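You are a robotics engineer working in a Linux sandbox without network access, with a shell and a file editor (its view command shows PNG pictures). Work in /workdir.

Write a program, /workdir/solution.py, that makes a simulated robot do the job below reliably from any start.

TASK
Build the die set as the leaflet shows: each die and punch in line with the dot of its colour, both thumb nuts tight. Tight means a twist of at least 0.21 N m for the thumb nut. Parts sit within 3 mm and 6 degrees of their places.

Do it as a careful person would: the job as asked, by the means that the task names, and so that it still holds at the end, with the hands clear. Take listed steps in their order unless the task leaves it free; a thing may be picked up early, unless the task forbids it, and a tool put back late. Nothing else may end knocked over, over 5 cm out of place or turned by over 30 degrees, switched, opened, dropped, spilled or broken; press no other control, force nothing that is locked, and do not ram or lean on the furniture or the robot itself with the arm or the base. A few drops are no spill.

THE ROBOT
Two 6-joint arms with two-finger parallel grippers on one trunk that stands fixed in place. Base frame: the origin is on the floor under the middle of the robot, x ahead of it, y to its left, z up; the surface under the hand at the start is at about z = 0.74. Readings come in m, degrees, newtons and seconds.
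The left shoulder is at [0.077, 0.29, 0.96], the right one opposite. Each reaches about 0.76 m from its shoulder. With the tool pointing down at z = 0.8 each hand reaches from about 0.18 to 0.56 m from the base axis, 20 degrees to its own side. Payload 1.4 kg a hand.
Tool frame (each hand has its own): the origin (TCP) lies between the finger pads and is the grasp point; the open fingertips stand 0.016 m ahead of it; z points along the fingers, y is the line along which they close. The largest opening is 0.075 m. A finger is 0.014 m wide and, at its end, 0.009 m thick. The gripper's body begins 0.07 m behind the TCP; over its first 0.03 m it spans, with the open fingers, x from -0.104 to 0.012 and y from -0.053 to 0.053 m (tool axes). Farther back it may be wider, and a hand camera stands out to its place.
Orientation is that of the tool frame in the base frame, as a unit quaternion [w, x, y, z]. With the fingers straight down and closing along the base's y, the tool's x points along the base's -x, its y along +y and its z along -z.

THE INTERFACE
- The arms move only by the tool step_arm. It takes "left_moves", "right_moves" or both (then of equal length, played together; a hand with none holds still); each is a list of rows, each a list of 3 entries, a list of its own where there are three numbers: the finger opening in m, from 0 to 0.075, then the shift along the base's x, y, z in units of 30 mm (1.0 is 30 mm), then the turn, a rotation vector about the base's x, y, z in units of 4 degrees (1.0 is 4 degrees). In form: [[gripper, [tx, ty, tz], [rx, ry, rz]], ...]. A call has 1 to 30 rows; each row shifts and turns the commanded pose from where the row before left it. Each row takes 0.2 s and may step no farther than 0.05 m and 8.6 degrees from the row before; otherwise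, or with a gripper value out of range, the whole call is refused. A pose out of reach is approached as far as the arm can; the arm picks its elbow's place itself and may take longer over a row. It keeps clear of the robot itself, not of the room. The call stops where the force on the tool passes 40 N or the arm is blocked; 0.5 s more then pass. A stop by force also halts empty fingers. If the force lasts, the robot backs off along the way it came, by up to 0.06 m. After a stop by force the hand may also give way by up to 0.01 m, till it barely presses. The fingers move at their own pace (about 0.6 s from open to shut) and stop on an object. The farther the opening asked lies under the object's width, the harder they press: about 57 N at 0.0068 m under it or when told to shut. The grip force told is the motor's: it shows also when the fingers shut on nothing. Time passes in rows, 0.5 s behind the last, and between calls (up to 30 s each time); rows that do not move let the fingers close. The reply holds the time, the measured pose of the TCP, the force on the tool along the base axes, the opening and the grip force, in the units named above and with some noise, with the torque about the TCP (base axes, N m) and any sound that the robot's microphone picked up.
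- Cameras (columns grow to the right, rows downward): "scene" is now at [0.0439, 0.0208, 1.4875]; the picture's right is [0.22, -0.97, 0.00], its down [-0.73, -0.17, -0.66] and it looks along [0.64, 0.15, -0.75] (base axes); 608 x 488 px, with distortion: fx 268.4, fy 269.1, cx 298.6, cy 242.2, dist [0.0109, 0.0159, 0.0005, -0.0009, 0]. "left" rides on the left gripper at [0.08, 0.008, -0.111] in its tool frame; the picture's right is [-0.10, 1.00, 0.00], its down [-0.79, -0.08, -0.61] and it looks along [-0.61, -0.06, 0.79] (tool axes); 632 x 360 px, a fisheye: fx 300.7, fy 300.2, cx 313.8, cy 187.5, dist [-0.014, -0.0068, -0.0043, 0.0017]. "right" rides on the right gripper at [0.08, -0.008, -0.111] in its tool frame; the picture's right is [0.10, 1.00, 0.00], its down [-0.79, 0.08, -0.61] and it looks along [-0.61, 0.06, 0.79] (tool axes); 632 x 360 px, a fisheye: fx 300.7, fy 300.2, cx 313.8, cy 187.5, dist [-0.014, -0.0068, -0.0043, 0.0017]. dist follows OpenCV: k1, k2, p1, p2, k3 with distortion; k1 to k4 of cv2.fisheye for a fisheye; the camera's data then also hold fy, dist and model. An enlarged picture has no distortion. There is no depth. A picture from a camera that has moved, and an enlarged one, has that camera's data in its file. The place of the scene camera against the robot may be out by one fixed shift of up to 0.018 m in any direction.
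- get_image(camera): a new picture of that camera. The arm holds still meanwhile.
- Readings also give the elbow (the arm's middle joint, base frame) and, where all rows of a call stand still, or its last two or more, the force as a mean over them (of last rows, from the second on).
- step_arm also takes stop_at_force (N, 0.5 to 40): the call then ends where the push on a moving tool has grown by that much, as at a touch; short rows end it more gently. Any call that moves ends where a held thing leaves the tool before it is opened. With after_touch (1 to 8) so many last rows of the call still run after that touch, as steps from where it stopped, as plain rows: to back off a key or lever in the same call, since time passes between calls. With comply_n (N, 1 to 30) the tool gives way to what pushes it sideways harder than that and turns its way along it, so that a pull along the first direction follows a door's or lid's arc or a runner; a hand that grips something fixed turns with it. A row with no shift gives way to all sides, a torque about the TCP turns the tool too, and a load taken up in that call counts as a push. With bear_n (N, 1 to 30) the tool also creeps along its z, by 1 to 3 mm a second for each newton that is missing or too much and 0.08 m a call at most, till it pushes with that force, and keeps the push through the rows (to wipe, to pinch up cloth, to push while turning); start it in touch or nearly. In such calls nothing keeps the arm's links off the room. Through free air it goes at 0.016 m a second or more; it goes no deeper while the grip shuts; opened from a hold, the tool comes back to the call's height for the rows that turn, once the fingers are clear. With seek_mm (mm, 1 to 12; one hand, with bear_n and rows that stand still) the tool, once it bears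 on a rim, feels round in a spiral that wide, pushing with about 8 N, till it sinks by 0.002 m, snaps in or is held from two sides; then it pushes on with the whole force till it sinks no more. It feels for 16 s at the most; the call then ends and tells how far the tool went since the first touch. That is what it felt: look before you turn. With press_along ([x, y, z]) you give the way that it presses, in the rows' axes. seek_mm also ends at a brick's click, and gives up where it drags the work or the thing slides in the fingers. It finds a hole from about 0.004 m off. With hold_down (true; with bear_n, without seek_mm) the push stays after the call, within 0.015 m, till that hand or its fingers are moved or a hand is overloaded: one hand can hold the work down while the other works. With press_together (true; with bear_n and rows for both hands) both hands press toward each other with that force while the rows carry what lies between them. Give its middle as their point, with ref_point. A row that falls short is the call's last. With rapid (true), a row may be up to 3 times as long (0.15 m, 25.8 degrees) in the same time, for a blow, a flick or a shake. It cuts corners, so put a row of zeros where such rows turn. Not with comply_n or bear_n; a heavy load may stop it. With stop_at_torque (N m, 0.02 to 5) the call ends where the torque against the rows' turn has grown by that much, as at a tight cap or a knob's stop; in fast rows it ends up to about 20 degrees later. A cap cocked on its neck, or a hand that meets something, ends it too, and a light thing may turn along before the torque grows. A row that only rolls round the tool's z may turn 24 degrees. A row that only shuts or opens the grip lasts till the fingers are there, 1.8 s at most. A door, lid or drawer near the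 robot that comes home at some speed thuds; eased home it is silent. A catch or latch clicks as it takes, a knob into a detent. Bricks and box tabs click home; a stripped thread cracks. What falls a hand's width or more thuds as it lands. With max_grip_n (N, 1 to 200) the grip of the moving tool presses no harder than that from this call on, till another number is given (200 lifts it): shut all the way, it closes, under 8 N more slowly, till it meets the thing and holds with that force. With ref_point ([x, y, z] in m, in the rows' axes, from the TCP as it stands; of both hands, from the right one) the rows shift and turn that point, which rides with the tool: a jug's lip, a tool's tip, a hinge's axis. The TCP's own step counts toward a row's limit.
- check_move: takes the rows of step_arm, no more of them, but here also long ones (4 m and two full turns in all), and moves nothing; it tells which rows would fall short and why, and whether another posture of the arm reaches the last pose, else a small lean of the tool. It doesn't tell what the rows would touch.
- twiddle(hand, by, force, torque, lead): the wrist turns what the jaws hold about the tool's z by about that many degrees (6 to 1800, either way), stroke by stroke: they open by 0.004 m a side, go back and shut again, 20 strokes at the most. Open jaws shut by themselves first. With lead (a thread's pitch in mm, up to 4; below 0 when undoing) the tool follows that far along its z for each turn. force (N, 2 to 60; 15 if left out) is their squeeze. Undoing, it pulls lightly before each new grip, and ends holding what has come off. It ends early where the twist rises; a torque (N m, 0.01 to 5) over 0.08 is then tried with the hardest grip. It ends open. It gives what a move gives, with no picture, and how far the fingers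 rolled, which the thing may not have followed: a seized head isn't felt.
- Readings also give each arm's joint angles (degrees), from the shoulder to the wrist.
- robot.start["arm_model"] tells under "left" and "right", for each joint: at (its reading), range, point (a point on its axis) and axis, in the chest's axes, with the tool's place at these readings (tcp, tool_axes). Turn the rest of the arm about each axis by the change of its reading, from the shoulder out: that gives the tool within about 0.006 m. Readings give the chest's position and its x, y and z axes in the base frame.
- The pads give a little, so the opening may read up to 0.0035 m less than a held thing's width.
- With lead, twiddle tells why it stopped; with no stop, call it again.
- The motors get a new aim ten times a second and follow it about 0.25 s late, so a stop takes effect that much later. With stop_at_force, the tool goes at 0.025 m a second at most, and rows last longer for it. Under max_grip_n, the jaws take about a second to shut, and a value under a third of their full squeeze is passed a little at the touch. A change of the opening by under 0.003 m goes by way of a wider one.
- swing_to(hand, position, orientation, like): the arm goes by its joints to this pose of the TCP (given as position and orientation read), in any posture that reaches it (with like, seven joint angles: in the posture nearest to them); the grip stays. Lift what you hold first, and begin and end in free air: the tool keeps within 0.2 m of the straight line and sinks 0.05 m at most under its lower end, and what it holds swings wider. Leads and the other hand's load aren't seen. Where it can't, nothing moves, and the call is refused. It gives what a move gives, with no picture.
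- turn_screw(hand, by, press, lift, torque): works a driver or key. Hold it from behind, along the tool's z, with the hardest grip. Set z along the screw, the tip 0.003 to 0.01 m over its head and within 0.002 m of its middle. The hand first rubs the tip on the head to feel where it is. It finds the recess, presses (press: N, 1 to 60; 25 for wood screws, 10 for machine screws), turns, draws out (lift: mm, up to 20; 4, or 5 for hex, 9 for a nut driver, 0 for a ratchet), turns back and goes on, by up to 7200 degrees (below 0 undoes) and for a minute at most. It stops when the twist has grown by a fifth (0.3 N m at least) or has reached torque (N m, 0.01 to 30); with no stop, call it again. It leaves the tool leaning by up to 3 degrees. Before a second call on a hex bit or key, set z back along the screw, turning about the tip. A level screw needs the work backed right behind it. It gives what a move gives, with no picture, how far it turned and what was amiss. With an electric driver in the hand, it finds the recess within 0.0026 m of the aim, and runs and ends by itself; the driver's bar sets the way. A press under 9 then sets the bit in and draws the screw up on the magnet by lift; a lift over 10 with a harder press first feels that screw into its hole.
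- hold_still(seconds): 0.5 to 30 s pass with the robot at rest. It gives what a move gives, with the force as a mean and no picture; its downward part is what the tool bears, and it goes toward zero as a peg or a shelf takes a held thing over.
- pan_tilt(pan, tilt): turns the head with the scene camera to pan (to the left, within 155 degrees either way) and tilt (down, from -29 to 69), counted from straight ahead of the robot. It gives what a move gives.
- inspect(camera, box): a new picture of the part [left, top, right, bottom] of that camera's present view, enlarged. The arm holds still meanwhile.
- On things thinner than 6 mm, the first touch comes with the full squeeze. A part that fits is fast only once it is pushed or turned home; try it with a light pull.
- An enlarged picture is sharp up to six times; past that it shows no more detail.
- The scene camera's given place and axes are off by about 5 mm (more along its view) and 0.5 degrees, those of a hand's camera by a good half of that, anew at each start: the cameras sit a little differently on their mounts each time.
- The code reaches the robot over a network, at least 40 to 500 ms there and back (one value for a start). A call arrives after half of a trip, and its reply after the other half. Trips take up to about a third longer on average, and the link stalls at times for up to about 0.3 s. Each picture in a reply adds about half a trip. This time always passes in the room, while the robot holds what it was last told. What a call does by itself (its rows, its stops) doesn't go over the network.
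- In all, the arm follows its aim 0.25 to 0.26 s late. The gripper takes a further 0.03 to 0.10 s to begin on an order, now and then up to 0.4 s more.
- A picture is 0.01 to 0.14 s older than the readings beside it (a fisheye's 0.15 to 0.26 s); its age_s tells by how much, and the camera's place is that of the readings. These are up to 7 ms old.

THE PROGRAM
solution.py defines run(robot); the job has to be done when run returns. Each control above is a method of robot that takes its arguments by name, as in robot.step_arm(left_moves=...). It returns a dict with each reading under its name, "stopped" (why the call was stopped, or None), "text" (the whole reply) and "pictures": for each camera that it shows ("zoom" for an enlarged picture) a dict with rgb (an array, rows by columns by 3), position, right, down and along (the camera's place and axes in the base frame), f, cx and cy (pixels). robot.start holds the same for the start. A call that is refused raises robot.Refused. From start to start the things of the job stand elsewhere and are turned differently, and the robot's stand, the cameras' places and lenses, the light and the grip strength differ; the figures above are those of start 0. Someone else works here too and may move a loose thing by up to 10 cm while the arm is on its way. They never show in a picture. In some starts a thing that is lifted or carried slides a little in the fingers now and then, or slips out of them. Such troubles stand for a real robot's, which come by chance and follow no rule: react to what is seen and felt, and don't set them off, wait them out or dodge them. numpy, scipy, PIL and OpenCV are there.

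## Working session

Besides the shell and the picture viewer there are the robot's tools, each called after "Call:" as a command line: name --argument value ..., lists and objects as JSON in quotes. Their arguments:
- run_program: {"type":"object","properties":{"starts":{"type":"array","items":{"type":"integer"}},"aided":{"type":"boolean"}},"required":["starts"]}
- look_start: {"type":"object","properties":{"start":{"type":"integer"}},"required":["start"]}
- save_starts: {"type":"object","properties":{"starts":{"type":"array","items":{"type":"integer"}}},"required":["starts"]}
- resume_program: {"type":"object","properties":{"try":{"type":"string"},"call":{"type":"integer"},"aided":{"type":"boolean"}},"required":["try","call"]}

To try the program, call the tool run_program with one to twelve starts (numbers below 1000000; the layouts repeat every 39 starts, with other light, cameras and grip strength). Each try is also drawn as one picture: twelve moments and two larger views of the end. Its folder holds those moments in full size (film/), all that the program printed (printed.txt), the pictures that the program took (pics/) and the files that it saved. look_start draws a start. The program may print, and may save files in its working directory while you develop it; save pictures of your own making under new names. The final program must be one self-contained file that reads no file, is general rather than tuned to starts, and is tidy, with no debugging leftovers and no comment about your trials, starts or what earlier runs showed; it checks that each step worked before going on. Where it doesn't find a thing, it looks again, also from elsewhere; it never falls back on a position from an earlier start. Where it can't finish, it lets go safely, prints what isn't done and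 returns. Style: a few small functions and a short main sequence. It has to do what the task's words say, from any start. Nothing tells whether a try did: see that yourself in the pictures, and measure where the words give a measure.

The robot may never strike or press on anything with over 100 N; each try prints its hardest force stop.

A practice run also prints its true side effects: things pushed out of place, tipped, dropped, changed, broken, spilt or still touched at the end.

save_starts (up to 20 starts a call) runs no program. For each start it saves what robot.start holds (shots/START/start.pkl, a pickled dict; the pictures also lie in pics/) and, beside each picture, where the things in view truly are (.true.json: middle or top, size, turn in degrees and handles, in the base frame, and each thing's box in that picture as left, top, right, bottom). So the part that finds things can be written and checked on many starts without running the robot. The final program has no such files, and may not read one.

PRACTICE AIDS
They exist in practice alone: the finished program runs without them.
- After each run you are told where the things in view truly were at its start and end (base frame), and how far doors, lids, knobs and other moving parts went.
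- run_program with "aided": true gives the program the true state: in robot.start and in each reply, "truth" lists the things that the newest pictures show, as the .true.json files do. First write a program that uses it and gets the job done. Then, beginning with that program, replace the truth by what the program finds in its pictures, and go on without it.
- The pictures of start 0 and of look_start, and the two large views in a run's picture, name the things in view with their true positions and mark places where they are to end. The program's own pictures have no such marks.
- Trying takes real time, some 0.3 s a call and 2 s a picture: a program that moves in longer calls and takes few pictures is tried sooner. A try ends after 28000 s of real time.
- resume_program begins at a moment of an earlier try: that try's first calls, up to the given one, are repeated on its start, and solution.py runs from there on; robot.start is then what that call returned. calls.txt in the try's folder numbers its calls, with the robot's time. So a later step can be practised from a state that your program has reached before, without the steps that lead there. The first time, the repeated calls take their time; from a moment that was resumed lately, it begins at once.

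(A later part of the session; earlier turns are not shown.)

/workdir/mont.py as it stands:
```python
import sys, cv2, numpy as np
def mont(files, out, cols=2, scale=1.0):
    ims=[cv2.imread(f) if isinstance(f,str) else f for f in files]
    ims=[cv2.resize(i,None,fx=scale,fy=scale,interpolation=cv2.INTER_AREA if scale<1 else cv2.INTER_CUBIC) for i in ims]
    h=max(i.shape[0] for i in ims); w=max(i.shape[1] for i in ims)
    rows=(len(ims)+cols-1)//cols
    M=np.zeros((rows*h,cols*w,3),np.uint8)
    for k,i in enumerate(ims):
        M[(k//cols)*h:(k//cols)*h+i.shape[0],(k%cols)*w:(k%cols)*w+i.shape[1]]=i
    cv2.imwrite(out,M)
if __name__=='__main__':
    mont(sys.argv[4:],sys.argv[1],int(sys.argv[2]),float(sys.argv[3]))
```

View /workdir/tmp/a.png

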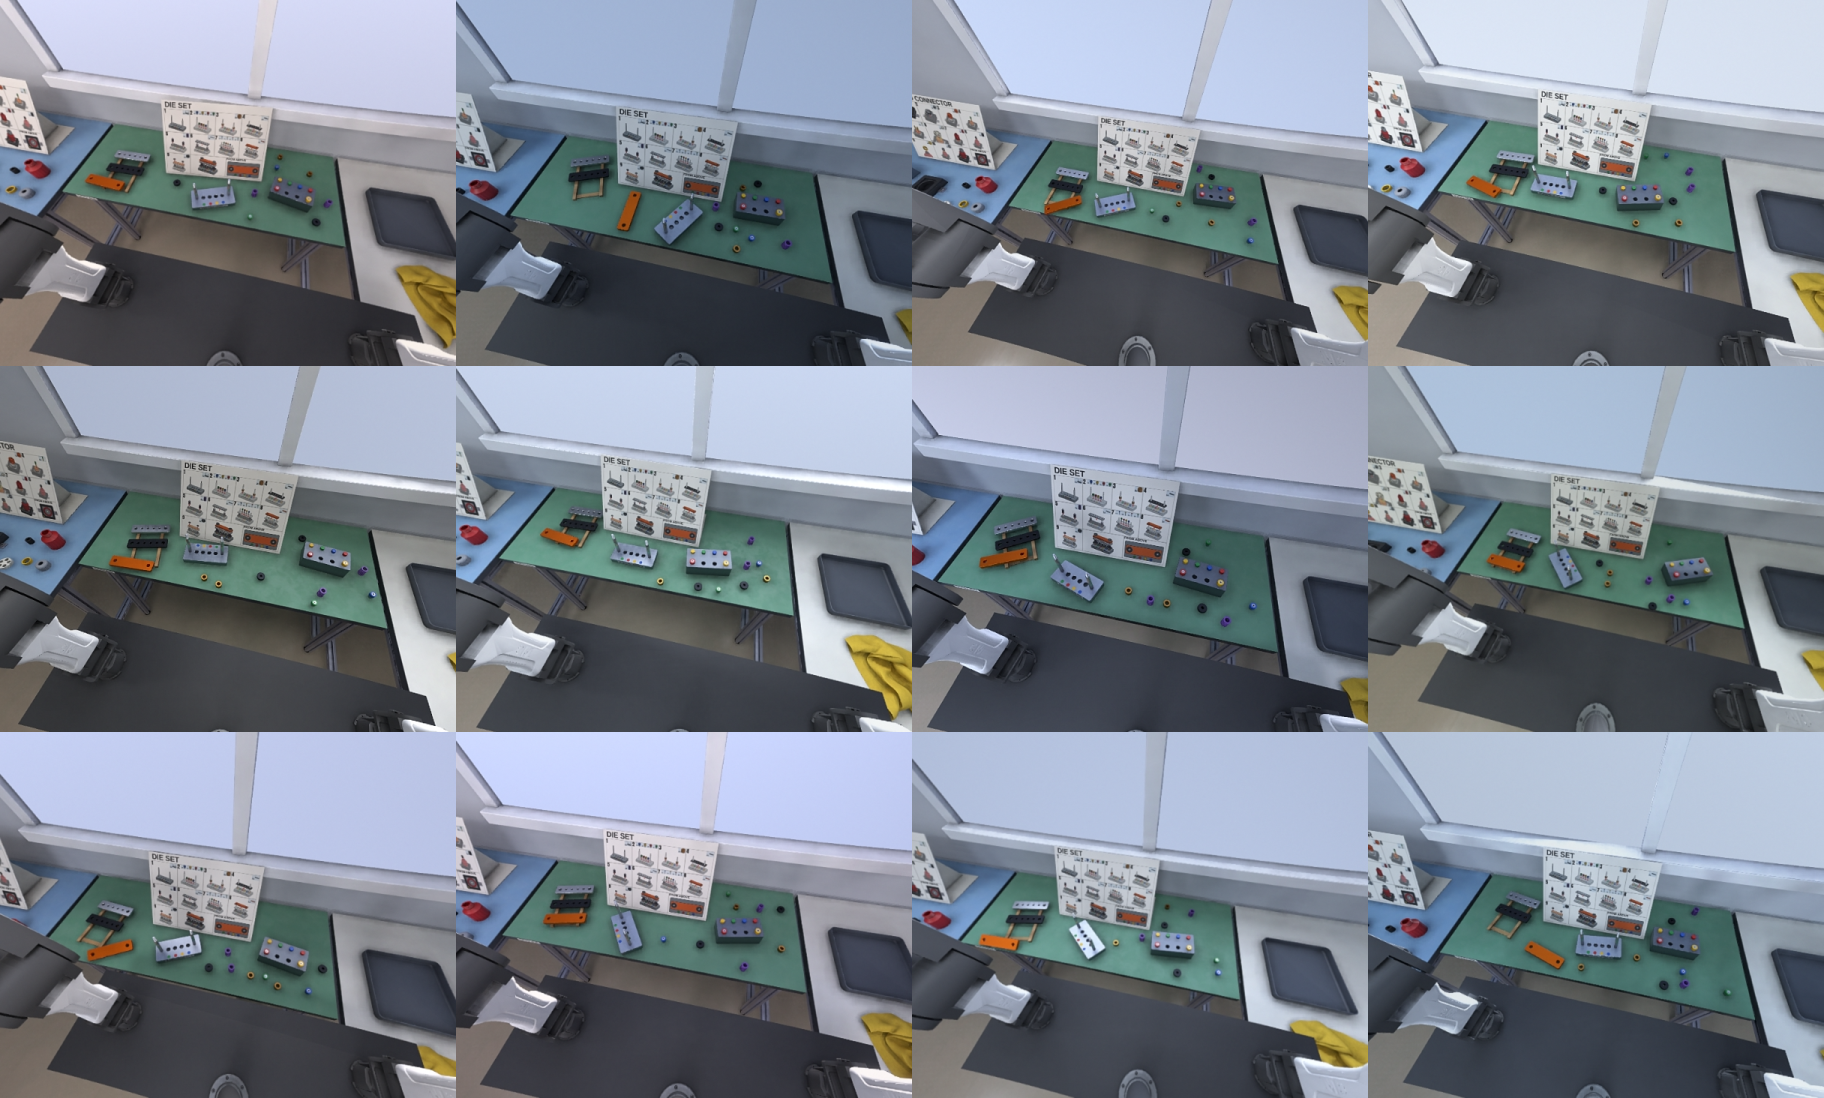

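```bash
cd /workdir && ls -la && cat kin.py xlib.py x3h.py
```

```text
total 116
drwxr-xr-x  7 agent agent 4096 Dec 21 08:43 .
drwxr-xr-x 22 root  root  4096 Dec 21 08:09 ..
-rw-r--r--  1 agent agent  720 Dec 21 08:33 c1.py
-rw-r--r--  1 agent agent 2562 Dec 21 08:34 c2.py
-rw-r--r--  1 agent agent 2365 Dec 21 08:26 g1.py
-rw-r--r--  1 agent agent 1807 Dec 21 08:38 g2.py
-rw-r--r--  1 agent agent 1121 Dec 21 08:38 g3.py
-rw-r--r--  1 agent agent 1204 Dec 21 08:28 k1.py
-rw-r--r--  1 agent agent  445 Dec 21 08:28 k2.py
-rw-r--r--  1 agent agent 1475 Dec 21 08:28 kin.py
-rw-r--r--  1 agent agent 1080 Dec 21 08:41 l1.py
-rw-r--r--  1 agent agent  632 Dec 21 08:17 mont.py
drwxr-xr-x  2 agent agent 4096 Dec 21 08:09 pics
drwxr-xr-x 22 agent agent 4096 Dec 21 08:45 runs
drwxr-xr-x 22 agent agent 4096 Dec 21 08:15 shots
-rw-r--r--  1 agent agent 5111 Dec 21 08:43 solution.py
drwxr-xr-x  3 agent agent 4096 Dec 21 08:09 start0
drwxr-xr-x  2 agent agent 4096 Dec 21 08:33 tmp
-rw-r--r--  1 agent agent 4495 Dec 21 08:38 vlib.py
-rw-r--r--  1 agent agent  813 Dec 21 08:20 x1.py
-rw-r--r--  1 agent agent  656 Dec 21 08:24 x2.py
-rw-r--r--  1 agent agent 2055 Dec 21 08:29 x3.py
-rw-r--r--  1 agent agent  559 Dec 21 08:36 x3h.py
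-rw-r--r--  1 agent agent 1078 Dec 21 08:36 x4.py
-rw-r--r--  1 agent agent  831 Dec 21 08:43 x5.py
-rw-r--r--  1 agent agent 2246 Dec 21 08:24 xlib.py
SIDE={'left':1,'right':-1}
LIM=np.radians([[-148,173],[-88,118],[2,175],[-88,88],[2,178],[-118,118]])
BEND=np.radians(13.761)
def rot(ax,a):
    c,s=np.cos(a),np.sin(a); R=np.zeros(np.shape(a)+(3,3)); i,j=(ax+1)%3,(ax+2)%3
    R[...,ax,ax]=1;R[...,i,i]=c;R[...,j,j]=c;R[...,j,i]=s;R[...,i,j]=-s
    return R
def fk(h,q,full=False):
    sg=SIDE[h]; q=np.asarray(q)
    R1=rot(2,-sg*q[...,0]); p2=np.array([0.06,0.3*sg,0.96])+0.02*R1[...,0]
    R2=R1@rot(1,q[...,1]); p3=p2+0.264*R2[...,2]
    R3=R1@rot(1,q[...,1]+q[...,2]-BEND); p4=p3+0.2522*R3[...,2]
    R4=R1@rot(1,q[...,1]+q[...,2]+q[...,3]); p5=p4+0.074*R4[...,2]
    R5=R4@rot(0,-sg*(q[...,4]-np.pi/2)); R=R5@rot(2,-sg*q[...,5])
    p=p5+R@np.array([0.044,0,0.1663])
    if full: return p,R,[p2,p2,p3,p4,p5,p5],[-sg*R1[...,2],R1[...,1],R1[...,1],R1[...,1],-sg*R4[...,0],-sg*R5[...,2]]
    return p,R
def ik(h,p,R):
    sg=SIDE[h]; w=p-R@np.array([0.044,0,0.1663])-[0.06,0.3*sg,0.96]
    az=np.arctan2(w[...,1],w[...,0]); M=rot(2,-az)@R
    pitch=np.arctan2(M[...,0,2],M[...,2,2])%(2*np.pi)
    q5=np.pi/2+sg*np.arcsin(np.clip(M[...,1,2],-1,1)); q6=-sg*np.arctan2(M[...,1,0],M[...,1,1])
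    r=np.hypot(w[...,0],w[...,1])-0.02-0.074*np.sin(pitch); z=w[...,2]-0.074*np.cos(pitch)
    d=np.hypot(r,z); e=np.arccos(np.clip((d*d-0.264**2-0.2522**2)/(2*0.264*0.2522),-1,1))
    q2=np.arctan2(r,z)-np.arctan2(0.2522*np.sin(e),0.264+0.2522*np.cos(e)); q3=e+BEND
    return np.stack([-sg*az,q2,q3,pitch-q2-q3,q5,q6],-1),0.5162-d
import numpy as np, pickle, time, os
from scipy.spatial.transform import Rotation as Rot
np.set_printoptions(precision=4,suppress=True,linewidth=200)
def qmat(q): return Rot.from_quat([q[1],q[2],q[3],q[0]]).as_matrix()
def rv(R): return Rot.from_matrix(R).as_rotvec()
def Rv(v): return Rot.from_rotvec(v).as_matrix()
DOWN=np.diag([-1.,1,-1])
def tool(yaw,tilt=0,side=0):
    return Rv([0,0,np.radians(yaw)])@Rv([0,-np.radians(tilt),0])@Rv([np.radians(side),0,0])@DOWN
LOG=[]
class Rec:
    def __init__(s,robot): s.robot=robot; s.last=robot.start; s.Refused=robot.Refused; LOG.append(('start',{},robot.start))
    def __getattr__(s,n):
        def f(**k):
            t=time.time(); r=getattr(s.robot,n)(**k); r['wall']=time.time()-t
            LOG.append((n,k,r))
            if 'left_position' in r: s.last=r
            return r
        return f
    def save(s): pickle.dump(LOG,open('log.pkl','wb'))
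class Arm:
    def __init__(s,rob,h):
        s.r=rob; s.h=h; s.cp,s.cR=s.pose(); s.g=0.075
    def pose(s): return np.array(s.r.last[s.h+'_position']),qmat(s.r.last[s.h+'_orientation'])
    def step(s,dp,dr=(0,0,0),v=0.03,w=6,still=0,**k):
        dp=np.array(dp,float); dr=np.array(dr,float)
        n=max(1,int(np.ceil(max(np.linalg.norm(dp)/v,np.degrees(np.linalg.norm(dr))/w))))
        rows=[[s.g,(dp/n/0.03).tolist(),(np.degrees(dr)/n/4).tolist()]]*n+[[s.g,[0,0,0],[0,0,0]]]*still
        for i in range(0,len(rows),30):
            r=s.r.step_arm(**{s.h+'_moves':rows[i:i+30]},**k)
        s.cp=s.cp+dp; s.cR=Rv(dr)@s.cR
        return r
    def go(s,p,R,**k): return s.step(np.array(p)-s.cp,rv(R@s.cR.T),**k)
    def err(s,p=None,R=None):
        a,B=s.pose()
        return ((s.cp if p is None else p)-a)*1000, np.degrees(rv((s.cR if R is None else R)@B.T))
def pix(pic,P):
    d=np.array(P)-pic['position']; x,y,z=d@pic['right'],d@pic['down'],d@pic['along']
    if pic.get('model')=='fisheye':
        r=np.hypot(x,y); th=np.arctan2(r,z); k=pic['dist']; t=th*(1+k[0]*th**2+k[1]*th**4+k[2]*th**6+k[3]*th**8)
        return np.array([pic['cx']+pic['f']*t*x/r,pic['cy']+pic['fy']*t*y/r])
    return np.array([pic['cx']+pic['f']*x/z,pic['cy']+pic['f']*y/z])
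def box(uv,h): return [int(uv[0]-h),int(uv[1]-h),int(uv[0]+h),int(uv[1]+h)]
CAM=np.array([[-0.1,-0.787,-0.609],[0.995,-0.078,-0.06],[0,-0.612,0.791]])
def jgo(A,q1):
    q0=ik(A.h,A.cp,A.cR)[0]; p,R=fk(A.h,np.linspace(q0,q1,20))
    n=int(max(np.linalg.norm(np.diff(p,axis=0),axis=1).max()*19/0.04,max(np.linalg.norm(rv(R[i+1]@R[i].T)) for i in range(19))*19/0.135))+1
    p,R=fk(A.h,np.linspace(q0,q1,n+1)); p[0]=A.cp;R[0]=A.cR
    rows=[[A.g,((p[i+1]-p[i])/0.03).tolist(),(np.degrees(rv(R[i+1]@R[i].T))/4).tolist()] for i in range(n)]
    for i in range(0,n,30): A.r.step_arm(**{A.h+'_moves':rows[i:i+30]})
    A.cp,A.cR=p[-1],R[-1]
```

```bash
cd /workdir && cat vlib.py && cat c2.py && cat solution.py | tail -40
```

```text
import numpy as np, cv2, pickle
from scipy.spatial.transform import Rotation as Rot
from scipy.optimize import least_squares
np.set_printoptions(precision=4,suppress=True,linewidth=200)
def Rv(v): return Rot.from_rotvec(v).as_matrix()
def rv(R): return Rot.from_matrix(R).as_rotvec()
def qmat(q): return Rot.from_quat([q[1],q[2],q[3],q[0]]).as_matrix()
def Rz(d): return Rv([0,0,np.radians(d)])
def camR(p):
    U,_,V=np.linalg.svd(np.array([p['right'],p['down'],p['along']]).T); return U@V
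def proj(p,Pc):
    return np.stack([p['cx']+p['f']*Pc[...,0]/Pc[...,2],p['cy']+p['f']*Pc[...,1]/Pc[...,2]],-1)
def circle(c,r,n=24,a0=0,a1=360):
    a=np.radians(a0+(np.arange(n)+.5)*(a1-a0)/n)
    return np.array(c)+r*np.stack([np.cos(a),np.sin(a),0*a],1), np.stack([-np.sin(a),np.cos(a),0*a],1)
def line(a,b,n):
    a=np.array(a,float);b=np.array(b,float);t=(np.arange(n)+.5)/n
    return a+t[:,None]*(b-a), np.tile((b-a)/np.linalg.norm(b-a),(n,1))
def search(img,uv,nrm,L):
    s=np.arange(-L-1,L+1.01,0.5)
    xy=(uv[:,None]+s[None,:,None]*nrm[:,None]).astype(np.float32)
    pr=cv2.remap(img,xy[...,0],xy[...,1],cv2.INTER_LINEAR,borderMode=cv2.BORDER_REPLICATE)
    g=np.linalg.norm(pr[:,2:]-pr[:,:-2],axis=2); s=s[1:-1]
    k=np.argmax(g[:,1:-1],1)+1; i=np.arange(len(k))
    a,b,c=g[i,k-1],g[i,k],g[i,k+1]
    return s[k]+0.5*np.clip(0.5*(a-c)/np.minimum(a-2*b+c,-1e-6),-1,1), b
def zooms(run):
    out=[];last=None
    for n,k,r in pickle.load(open(run+'/log.pkl','rb')):
        if 'left_position' in r: last=r
        if n=='inspect': out.append((k['camera'],r['pictures']['zoom'],last))
    return out
def draw(im,uv,col=(0,0,255)):
    for u in uv:
        if np.all(np.abs(u)<1e4): cv2.circle(im,tuple(np.round(u*16).astype(int)),10,col,-1,cv2.LINE_AA,4)
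exec(open('/workdir/kin.py').read())
def base_model():
    C=[circle([x,-.031,0],.006,16) for x in(-.0375,-.0125,.0125,.0375)]+[circle([x,0,0],.0084,16) for x in(-.0375,-.0125,.0125,.0375)]+[circle([x,0,.104],.003,12) for x in(-.063,.063)]
    a,b=.0845,.0395
    C+=[line([-a+.008,s*b,0],[a-.008,s*b,0],40) for s in(-1,1)]+[line([s*a,-b+.008,0],[s*a,b-.008,0],20) for s in(-1,1)]
    return np.vstack([c[0] for c in C]),np.vstack([c[1] for c in C])
def uvn(p,P,T,R,t):
    Pc=P@R.T+t;uv=proj(p,Pc);d=proj(p,Pc+1e-4*T@R.T)-uv;n=np.stack([d[:,1],-d[:,0]],1)
    return Pc,uv,n/np.linalg.norm(n,axis=1)[:,None]
def coarse(img,p,P,T,R,t,rng=80):
    s=cv2.resize(img,None,fx=.5,fy=.5,interpolation=cv2.INTER_AREA);gx=cv2.Sobel(s,5,1,0)/8;gy=cv2.Sobel(s,5,0,1)/8
    r=rng//2;M=[]
    for k in range(8):
        a=k*np.pi/8;g=np.linalg.norm(gx*np.cos(a)+gy*np.sin(a),axis=2);h=np.linalg.norm(-gx*np.sin(a)+gy*np.cos(a),axis=2)
        m=np.clip(g-h,0,None);m=m/(m+6);m=cv2.GaussianBlur(cv2.dilate(m,np.ones((3,3))),(0,0),1);m-=cv2.blur(m,(21,21));M.append(cv2.copyMakeBorder(m.astype(np.float32),r,r,r,r,0))
    best=(-1,)
    for roll in (-3,0,3):
        Q=Rv(np.radians(roll)*t/np.linalg.norm(t));_,uv,n=uvn(p,P,T,Q@R,t)
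        k=np.round(np.arctan2(n[:,1],n[:,0])/np.pi*8).astype(int)%8;u=np.round((uv-.5)/2).astype(int);S=np.zeros((2*r+1,2*r+1),np.float32)
        for (x,y),kk in zip(u,k):
            if 0<=x<s.shape[1] and 0<=y<s.shape[0]: S+=M[kk][y:y+2*r+1,x:x+2*r+1]
        y,x=np.unravel_index(S.argmax(),S.shape)
        if S.max()>best[0]: best=(S.max(),Q@R,2*np.array([x-r,y-r]))
    u=proj(p,t)+best[2];d=np.array([(u[0]-p['cx'])/p['f'],(u[1]-p['cy'])/p['f'],1]);Q=Rv(np.cross(t/np.linalg.norm(t),d/np.linalg.norm(d)))
    return Q@best[1],Q@t
def track(p,P,T,R,t,rng=80):
    img=cv2.GaussianBlur(p['rgb'].astype(np.float32),(0,0),0.7);R,t=coarse(img,p,P,T,R,t,rng)
    for L,sc in((7,3),(5,2),(4,1),(3,.6),(2,.4),(2,.3)):
        Pc,uv,n=uvn(p,P,T,R,t);s,w=search(img,uv,n,L);ok=(w>4)&(uv>3).all(1)&(uv<np.array(img.shape[1::-1])-4).all(1)
        g=p['f']/Pc[:,2:]*np.c_[n,-(n*Pc[:,:2]).sum(1)/Pc[:,2]];J=np.c_[g,np.cross(Pc-t,g)];d=np.zeros(6)
        for it in range(6):
            e=s-J@d;W=ok/(1+(e/sc)**2);H=J.T@(J*W[:,None])+np.diag([1e4]*3+[1e3]*3);d=np.linalg.solve(H,J.T@(W*s))
        t=t+d[:3];R=Rv(d[3:])@R
    return R,t,(ok&(np.abs(e)<0.5)).mean(),H
def ray(p,uv):
    x=(np.array(uv,float)-[p['cx'],p['cy']])/p['f']
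    if p.get('model')=='radial':
        x=cv2.undistortPoints(np.array([[uv]],float),np.array([[p['f'],0,p['cx']],[0,p['fy'],p['cy']],[0,0,1]]),np.array(p['dist'])).ravel()
    return camR(p)@np.r_[x,1]
def hit(p,uv,z):
    d=ray(p,uv);return p['position']+d*(z-p['position'][2])/d[2]
from vlib import *
import sys
out=pickle.load(open('tmp/cal.pkl','rb'))
def feats(h,q):
    p,R,O,A=fk(h,q,True)
    coms=[(O[1]+O[2])/2,(O[2]+O[3])/2,(O[3]+O[4])/2,O[4],p-R@[0.044,0,0.09]];m=[1.4,1.0,0.45,0.4,0.9];link=[1,2,3,4,5]
    tau=np.array([sum(mm*np.cross(c-O[j],[0,0,-9.81])@A[j] for c,mm,l in zip(coms,m,link) if l>=j) for j in range(6)])
    return p,R,O,A,tau
def design(d,qprev,sets):
    h=d['h'];q=d['q'];p,R,O,A,tau=feats(h,q);c=d['pc'];cols=[];names=[];sig=[]
    def tw(a,o): return np.r_[np.cross(a,c-o),a]
    def add(n,v,s): cols.append(v);names.append(n);sig.append(s)
    for j in range(6): add(f'off{j+1}',tw(A[j],O[j]),0.03)
    for k in range(3):
        add(f'ct{k}',np.r_[R[:,k],0,0,0],0.003);add(f'cr{k}',np.r_[0,0,0,R[:,k]],0.005)
    for k in range(2): add(f'bt{k}',np.eye(6)[k],0.0004)
    add('byaw',tw(np.array([0,0,1.]),d['pb']),0.005)
    if 'sag' in sets:
        for j in range(1,6): add(f'sag{j+1}',tw(A[j],O[j])*tau[j],0.01)
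    if 'scale' in sets:
        for j in range(6): add(f'sc{j+1}',tw(A[j],O[j])*(q[j]-[0,0,1.6,1.1,1.57,0][j]),0.02)
    if 'back' in sets:
        for j in range(6): add(f'bk{j+1}',tw(A[j],O[j])*np.sign(q[j]-qprev[j]),0.01)
    if 'gback' in sets:
        for j in range(3,6): add(f'gb{j+1}',tw(A[j],O[j])*np.tanh(tau[j]/0.05),0.01)
    if 'mount' in sets:
        for k in range(3): add(f'mt{k}',np.eye(6)[k],0.003);add(f'mr{k}',tw(np.eye(3)[k],O[0]),0.01)
    return np.array(cols).T,names,np.array(sig)
for sets in [(),('sag',),('scale',),('back',),('gback',),('mount',),('sag','scale','back','gback','mount')]:
  print('==',sets)
  for run,(Rb,pb,D) in out.items():
    for h in SIDE:
        E=[d for d in D if d['h']==h];qp=np.zeros(6);As=[];ys=[];Ws=[]
        for d in E:
            d['pb']=pb;d['q']=ik(h,np.array(d['l'][h+'_position']),qmat(d['l'][h+'_orientation']))[0]
            Rt=Rb@d['R'].T;pt=pb-Rt@d['t'];ys.append(np.r_[pt-d['pc'],rv(Rt@d['Rc'].T)]);A,names,sig=design(d,qp,sets);As.append(A);qp=d['q']
        As=np.array(As);ys=np.array(ys);sc=np.array([.0007]*3+[.002]*3);w=np.ones(len(E))
        for it in range(20):
            A=(As/sc[:,None]*np.sqrt(w)[:,None,None]).reshape(-1,len(sig));y=(ys/sc*np.sqrt(w)[:,None]).ravel()
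            x=np.linalg.solve(A.T@A+np.diag(sig**-2.),A.T@y);r=ys-As@x;e=((r/sc)**2).mean(1);w=1/(1+e/4)**2
        ok=e<12
        print(run[8:],h,ok.sum(),len(ok),(r[ok].std(0)*([1000]*3+[57.3]*3)).round(2))
        if len(sets)>1 or not sets: print('    ',' '.join(f"{n}={v*(1000 if n[1]=='t' else 57.3):.2f}" for n,v in zip(names,x)))
    R1=rot(2,-sg*q[...,0]); p2=np.array([0.06,0.3*sg,0.96])+0.02*R1[...,0]
    R2=R1@rot(1,q[...,1]); p3=p2+0.264*R2[...,2]
    R3=R1@rot(1,q[...,1]+q[...,2]-BEND); p4=p3+0.2522*R3[...,2]
    R4=R1@rot(1,q[...,1]+q[...,2]+q[...,3]); p5=p4+0.074*R4[...,2]
    R5=R4@rot(0,-sg*(q[...,4]-np.pi/2)); R=R5@rot(2,-sg*q[...,5])
    p=p5+R@np.array([0.044,0,0.1663])
    if full: return p,R,[p2,p2,p3,p4,p5,p5],[-sg*R1[...,2],R1[...,1],R1[...,1],R1[...,1],-sg*R4[...,0],-sg*R5[...,2]]
    return p,R
def ik(h,p,R):
    sg=SIDE[h]; w=p-R@np.array([0.044,0,0.1663])-[0.06,0.3*sg,0.96]
    az=np.arctan2(w[...,1],w[...,0]); M=rot(2,-az)@R
    pitch=np.arctan2(M[...,0,2],M[...,2,2])%(2*np.pi)
    q5=np.pi/2+sg*np.arcsin(np.clip(M[...,1,2],-1,1)); q6=-sg*np.arctan2(M[...,1,0],M[...,1,1])
    r=np.hypot(w[...,0],w[...,1])-0.02-0.074*np.sin(pitch); z=w[...,2]-0.074*np.cos(pitch)
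    d=np.hypot(r,z); e=np.arccos(np.clip((d*d-0.264**2-0.2522**2)/(2*0.264*0.2522),-1,1))
    q2=np.arctan2(r,z)-np.arctan2(0.2522*np.sin(e),0.264+0.2522*np.cos(e)); q3=e+BEND
    return np.stack([-sg*az,q2,q3,pitch-q2-q3,q5,q6],-1),0.5162-d
CAM=np.array([[-0.1,-0.787,-0.609],[0.995,-0.078,-0.06],[0,-0.612,0.791]])
def jgo(A,q1):
    q0=ik(A.h,A.cp,A.cR)[0]; p,R=fk(A.h,np.linspace(q0,q1,20))
    n=int(max(np.linalg.norm(np.diff(p,axis=0),axis=1).max()*19/0.04,max(np.linalg.norm(rv(R[i+1]@R[i].T)) for i in range(19))*19/0.135))+1
    p,R=fk(A.h,np.linspace(q0,q1,n+1)); p[0]=A.cp;R[0]=A.cR
    rows=[[A.g,((p[i+1]-p[i])/0.03).tolist(),(np.degrees(rv(R[i+1]@R[i].T))/4).tolist()] for i in range(n)]
    for i in range(0,n,30): A.r.step_arm(**{A.h+'_moves':rows[i:i+30]})
    A.cp,A.cR=p[-1],R[-1]
def run(robot):
    rob=Rec(robot); arms={h:Arm(rob,h) for h in SIDE}
    for h in SIDE:
        rob.inspect(camera=h,box=[180,100,450,260])
        jgo(arms[h],np.radians([-85,-10,110,80,90,0]))
    rob.pan_tilt(pan=12,tilt=55)
    sc=rob.get_image(camera='scene')['pictures']['scene']
    T=robot.start['truth']; hold=[t for t in T if t['name']=='red die'][0]['centre']
    for dy in (-0.15,0.12,0.39,0.66):
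        c=np.array([hold[0]+0.06,hold[1]+dy,0.76]); uv=np.array([pix(sc,c+[a,b,0]) for a in(-.23,.23) for b in(-.16,.16)])
        rob.inspect(camera='scene',box=np.clip(np.r_[uv.min(0),uv.max(0)],0,[607,487,607,487]).astype(int).tolist())
    rob.inspect(camera='left',box=[180,100,450,260])
    arms['left'].g=0.03; arms['left'].step([0,0,0],still=4)
    rob.inspect(camera='left',box=[180,100,450,260])
    rob.save()
```

View /workdir/start0/pics/000_scene.png

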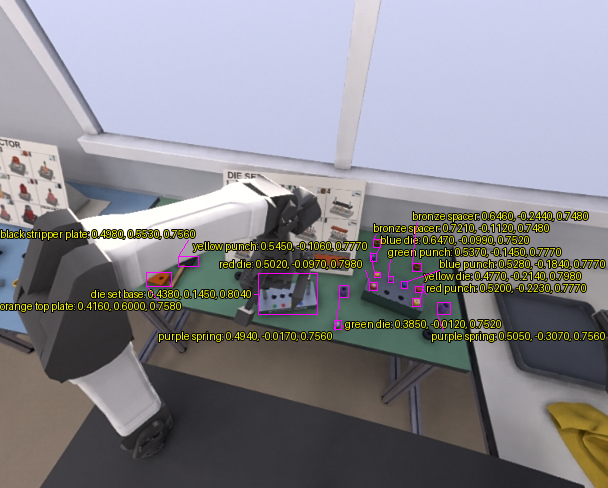

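```bash
cd /workdir && ls runs runs/008_start0 runs/008_start0/pics runs/007_start1/pics && cat shots/17/pics/000_scene.true.json | head -c 3000; python3 - <<'E'
import pickle
L=pickle.load(open('runs/008_start0/log.pkl','rb'))
for n,k,r in L: print(n,{a:b for a,b in k.items() if 'moves' not in a}, r.get('t'), list(r.get('pictures',{}).keys()))
print(L[0][2].keys())
for t in L[0][2]['truth']: print(t)
E
```

```text
runs:
002_start1
003_start1
004_start1
005_start13
006_start0
006_start15
006_start9
007_start1
008_start0
008_start10
008_start11
008_start12
008_start13
008_start16
008_start18
008_start2
008_start3
008_start5
008_start7
008_start9

runs/007_start1/pics:
000_left.json
000_left.png
000_right.json
000_right.png
000_scene.json
000_scene.png
004_scene.json
004_scene.png
005_zoom.json
005_zoom.png
006_zoom.json
006_zoom.png
007_zoom.json
007_zoom.png
008_zoom.json
008_zoom.png
011_right.json
011_right.png
012_zoom.json
012_zoom.png
013_zoom.json
013_zoom.png
015_right.json
015_right.png
016_zoom.json
016_zoom.png
017_zoom.json
017_zoom.png
018_zoom.json
018_zoom.png
023_left.json
023_left.png
024_zoom.json
024_zoom.png

runs/008_start0:
calls.txt
film
film.png
log.pkl
pics
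printed.txt
solution.py

runs/008_start0/pics:
000_left.json
000_left.png
000_right.json
000_right.png
000_scene.json
000_scene.png
001_zoom.json
001_zoom.png
003_zoom.json
003_zoom.png
007_scene.json
007_scene.png
008_zoom.json
008_zoom.png
009_zoom.json
009_zoom.png
010_zoom.json
010_zoom.png
011_zoom.json
011_zoom.png
012_zoom.json
012_zoom.png
014_zoom.json
014_zoom.png
{"time_s": 0.0, "things": [{"name": "die set base", "centre": [0.413, 0.101, 0.804], "size": [0.17, 0.08, 0.128], "yaw": -91.0, "tilt": 0, "foot_top_z": [0.74, 0.868], "box": [255, 243, 296, 266]}, {"name": "green die", "centre": [0.468, -0.343, 0.752], "size": [0.019, 0.019, 0.024], "yaw": 37.0, "tilt": 0, "foot_top_z": [0.74, 0.764], "box": [391, 239, 397, 246]}, {"name": "red die", "centre": [0.511, -0.138, 0.798], "size": [0.019, 0.019, 0.024], "yaw": -110.0, "tilt": 0, "foot_top_z": [0.786, 0.81], "box": [336, 222, 342, 227]}, {"name": "red punch", "centre": [0.51, -0.266, 0.777], "size": [0.015, 0.015, 0.061], "yaw": -110.0, "tilt": 0, "foot_top_z": [0.747, 0.808], "box": [372, 223, 377, 228]}, {"name": "yellow die", "centre": [0.469, -0.251, 0.798], "size": [0.019, 0.019, 0.024], "yaw": -110.0, "tilt": 0, "foot_top_z": [0.786, 0.81], "box": [369, 231, 375, 237]}, {"name": "blue die", "centre": [0.341, 0.095, 0.752], "size": [0.019, 0.019, 0.024], "yaw": 167.0, "tilt": 0, "foot_top_z": [0.74, 0.764], "box": [269, 268, 274, 275]}, {"name": "blue punch", "centre": [0.524, -0.228, 0.777], "size": [0.015, 0.015, 0.061], "yaw": -110.0, "tilt": 0, "foot_top_z": [0.747, 0.808]}, {"name": "black stripper plate", "centre": [0.444, 0.504, 0.756], "size": [0.16, 0.042, 0.008], "yaw": -105.0, "tilt": 0, "foot_top_z": [0.752, 0.76], "box": [151, 238, 185, 253]}, {"name": "silver punch plate", "centre": [0.518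, 0.484, 0.757], "size": [0.16, 0.042, 0.01], "yaw": -105.0, "tilt": 0, "foot_top_z": [0.752, 0.762], "box": [178, 226, 196, 237]}, {"name": "orange top plate", "centre": [0.371, 0.524, 0.758], "size": [0.16, 0.042, 0.012], "yaw": -105.0, "tilt": 0, "foot_top_z": [0.752, 0.764], "box": [128, 252, 173, 273]}, {"name": "bronze spacer", "centre": [0.413, 0.283, 0.748], "size": [0.022, 0.022, 0.016], "yaw": 39.0, "tilt": 0, "foot_top_z": [0.74, 0.756], "box": [218, 249, 225, 256]}, {"name": "purple spring", "centre": [0.351, -0.272, 0.756], "size": [0.022, 0.022, 0.032], "yaw": -93.0, "tilt": 0, "foot_top_z": [0.74, 0.772], "box": [375, 267, 384, 276]}, {"name": "bronze spacer", "centre": [0.394, -0.031, 0.748], "size": [0.022, 0.022, 0.016], "yaw": 157.0, "tilt": 0, "foot_top_z": [0.74, 0.756], "box": [306, 256, 312, 263]}, {"name": "purple spring", "centre": [0.318, -0.018, 0.756], "size": [0.022, 0.022, 0.032], "yaw": -125.0, "tilt": 0, "foot_top_z": [0.74, 0.772], "box": [302, 274, 308, 283]}, {"name": "thumb nut", "centre": [0.366, -0.213, 0.748], "size": [0.03, 0.03, 0.016], "yaw": 138.0, "tilt": 0, "foot_top_z": [0.74, 0.756], "box": [357, 263, 365, 272]}, {"name": "thumb nut", "centre": [0.662, -0.199, 0.748], "size": [0.03, 0.03, 0.016], "yaw": -105.0, "tilt": 0, "foot_top_z": [0.74, 0.756], "box": [346, 199, 354, 206]}]}start {} 0.0 ['scene', 'right', 'left']
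inspect {'camera': 'left', 'box': [180, 100, 450, 260]} None ['zoom']
step_arm {} 4.0 []
inspect {'camera': 'right', 'box': [180, 100, 450, 260]} None ['zoom']
step_arm {} 7.0 []
pan_tilt {'pan': 12, 'tilt': 55} 8.1 []
get_image {'camera': 'scene'} None ['scene']
inspect {'camera': 'scene', 'box': [357, 195, 480, 336]} None ['zoom']
inspect {'camera': 'scene', 'box': [263, 184, 381, 315]} None ['zoom']
inspect {'camera': 'scene', 'box': [176, 175, 309, 296]} None ['zoom']
inspect {'camera': 'scene', 'box': [96, 165, 242, 279]} None ['zoom']
inspect {'camera': 'left', 'box': [180, 100, 450, 260]} None ['zoom']
step_arm {} 11.1 []
inspect {'camera': 'left', 'box': [180, 100, 450, 260]} None ['zoom']
dict_keys(['stopped', 'text', 't', 'left_position', 'left_orientation', 'left_force', 'left_wrist_torque', 'left_width', 'left_gripper_force', 'left_joint angles', 'left_elbow', 'right_position', 'right_orientation', 'right_force', 'right_wrist_torque', 'right_width', 'right_gripper_force', 'right_joint angles', 'right_elbow', 'chest position', 'chest axes', 'head pan, tilt', 'truth', 'pictures', 'arm_model'])
{'name': 'die set base', 'centre': [0.438, 0.145, 0.804], 'size': [0.17, 0.08, 0.128], 'yaw': -70.0, 'tilt': 0, 'foot_top_z': [0.74, 0.868]}
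{'name': 'green die', 'centre': [0.385, -0.012, 0.752], 'size': [0.019, 0.019, 0.024], 'yaw': 67.0, 'tilt': 0, 'foot_top_z': [0.74, 0.764]}
{'name': 'green punch', 'centre': [0.537, -0.145, 0.777], 'size': [0.015, 0.015, 0.061], 'yaw': -102.0, 'tilt': 0, 'foot_top_z': [0.747, 0.808]}
{'name': 'red die', 'centre': [0.502, -0.097, 0.798], 'size': [0.019, 0.019, 0.024], 'yaw': -102.0, 'tilt': 0, 'foot_top_z': [0.786, 0.81]}
{'name': 'red punch', 'centre': [0.52, -0.223, 0.777], 'size': [0.015, 0.015, 0.061], 'yaw': -102.0, 'tilt': 0, 'foot_top_z': [0.747, 0.808]}
{'name': 'yellow die', 'centre': [0.477, -0.214, 0.798], 'size': [0.019, 0.019, 0.024], 'yaw': -102.0, 'tilt': 0, 'foot_top_z': [0.786, 0.81]}
{'name': 'yellow punch', 'centre': [0.545, -0.106, 0.777], 'size': [0.015, 0.015, 0.061], 'yaw': -102.0, 'tilt': 0, 'foot_top_z': [0.747, 0.808]}
{'name': 'blue die', 'centre': [0.647, -0.099, 0.752], 'size': [0.019, 0.019, 0.024], 'yaw': -85.0, 'tilt': 0, 'foot_top_z': [0.74, 0.764]}
{'name': 'blue punch', 'centre': [0.528, -0.184, 0.777], 'size': [0.015, 0.015, 0.061], 'yaw': -102.0, 'tilt': 0, 'foot_top_z': [0.747, 0.808]}
{'name': 'black stripper plate', 'centre': [0.498, 0.553, 0.756], 'size': [0.16, 0.042, 0.008], 'yaw': -88.0, 'tilt': 0, 'foot_top_z': [0.752, 0.76]}
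{'name': 'silver punch plate', 'centre': [0.574, 0.555, 0.757], 'size': [0.16, 0.042, 0.01], 'yaw': -88.0, 'tilt': 0, 'foot_top_z': [0.752, 0.762]}
{'name': 'orange top plate', 'centre': [0.416, 0.6, 0.758], 'size': [0.16, 0.042, 0.012], 'yaw': 86.0, 'tilt': 0, 'foot_top_z': [0.752, 0.764]}
{'name': 'bronze spacer', 'centre': [0.721, -0.112, 0.748], 'size': [0.022, 0.022, 0.016], 'yaw': 26.0, 'tilt': 0, 'foot_top_z': [0.74, 0.756]}
{'name': 'purple spring', 'centre': [0.505, -0.307, 0.756], 'size': [0.022, 0.022, 0.032], 'yaw': -63.0, 'tilt': 0, 'foot_top_z': [0.74, 0.772]}
{'name': 'bronze spacer', 'centre': [0.646, -0.244, 0.748], 'size': [0.022, 0.022, 0.016], 'yaw': -6.0, 'tilt': 0, 'foot_top_z': [0.74, 0.756]}
{'name': 'purple spring', 'centre': [0.494, -0.017, 0.756], 'size': [0.022, 0.022, 0.032], 'yaw': 74.0, 'tilt': 0, 'foot_top_z': [0.74, 0.772]}
```

```bash
cd /workdir && python3 mont.py tmp/m.png 3 1 runs/008_start0/pics/007_scene.png runs/008_start0/pics/008_zoom.png runs/008_start0/pics/009_zoom.png runs/008_start0/pics/010_zoom.png runs/008_start0/pics/011_zoom.png runs/008_start0/pics/012_zoom.png; python3 mont.py tmp/m2.png 3 1 runs/007_start1/pics/012_zoom.png runs/007_start1/pics/013_zoom.png runs/007_start1/pics/016_zoom.png runs/007_start1/pics/017_zoom.png runs/007_start1/pics/018_zoom.png runs/007_start1/pics/024_zoom.png
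```

```text
(no output)
```

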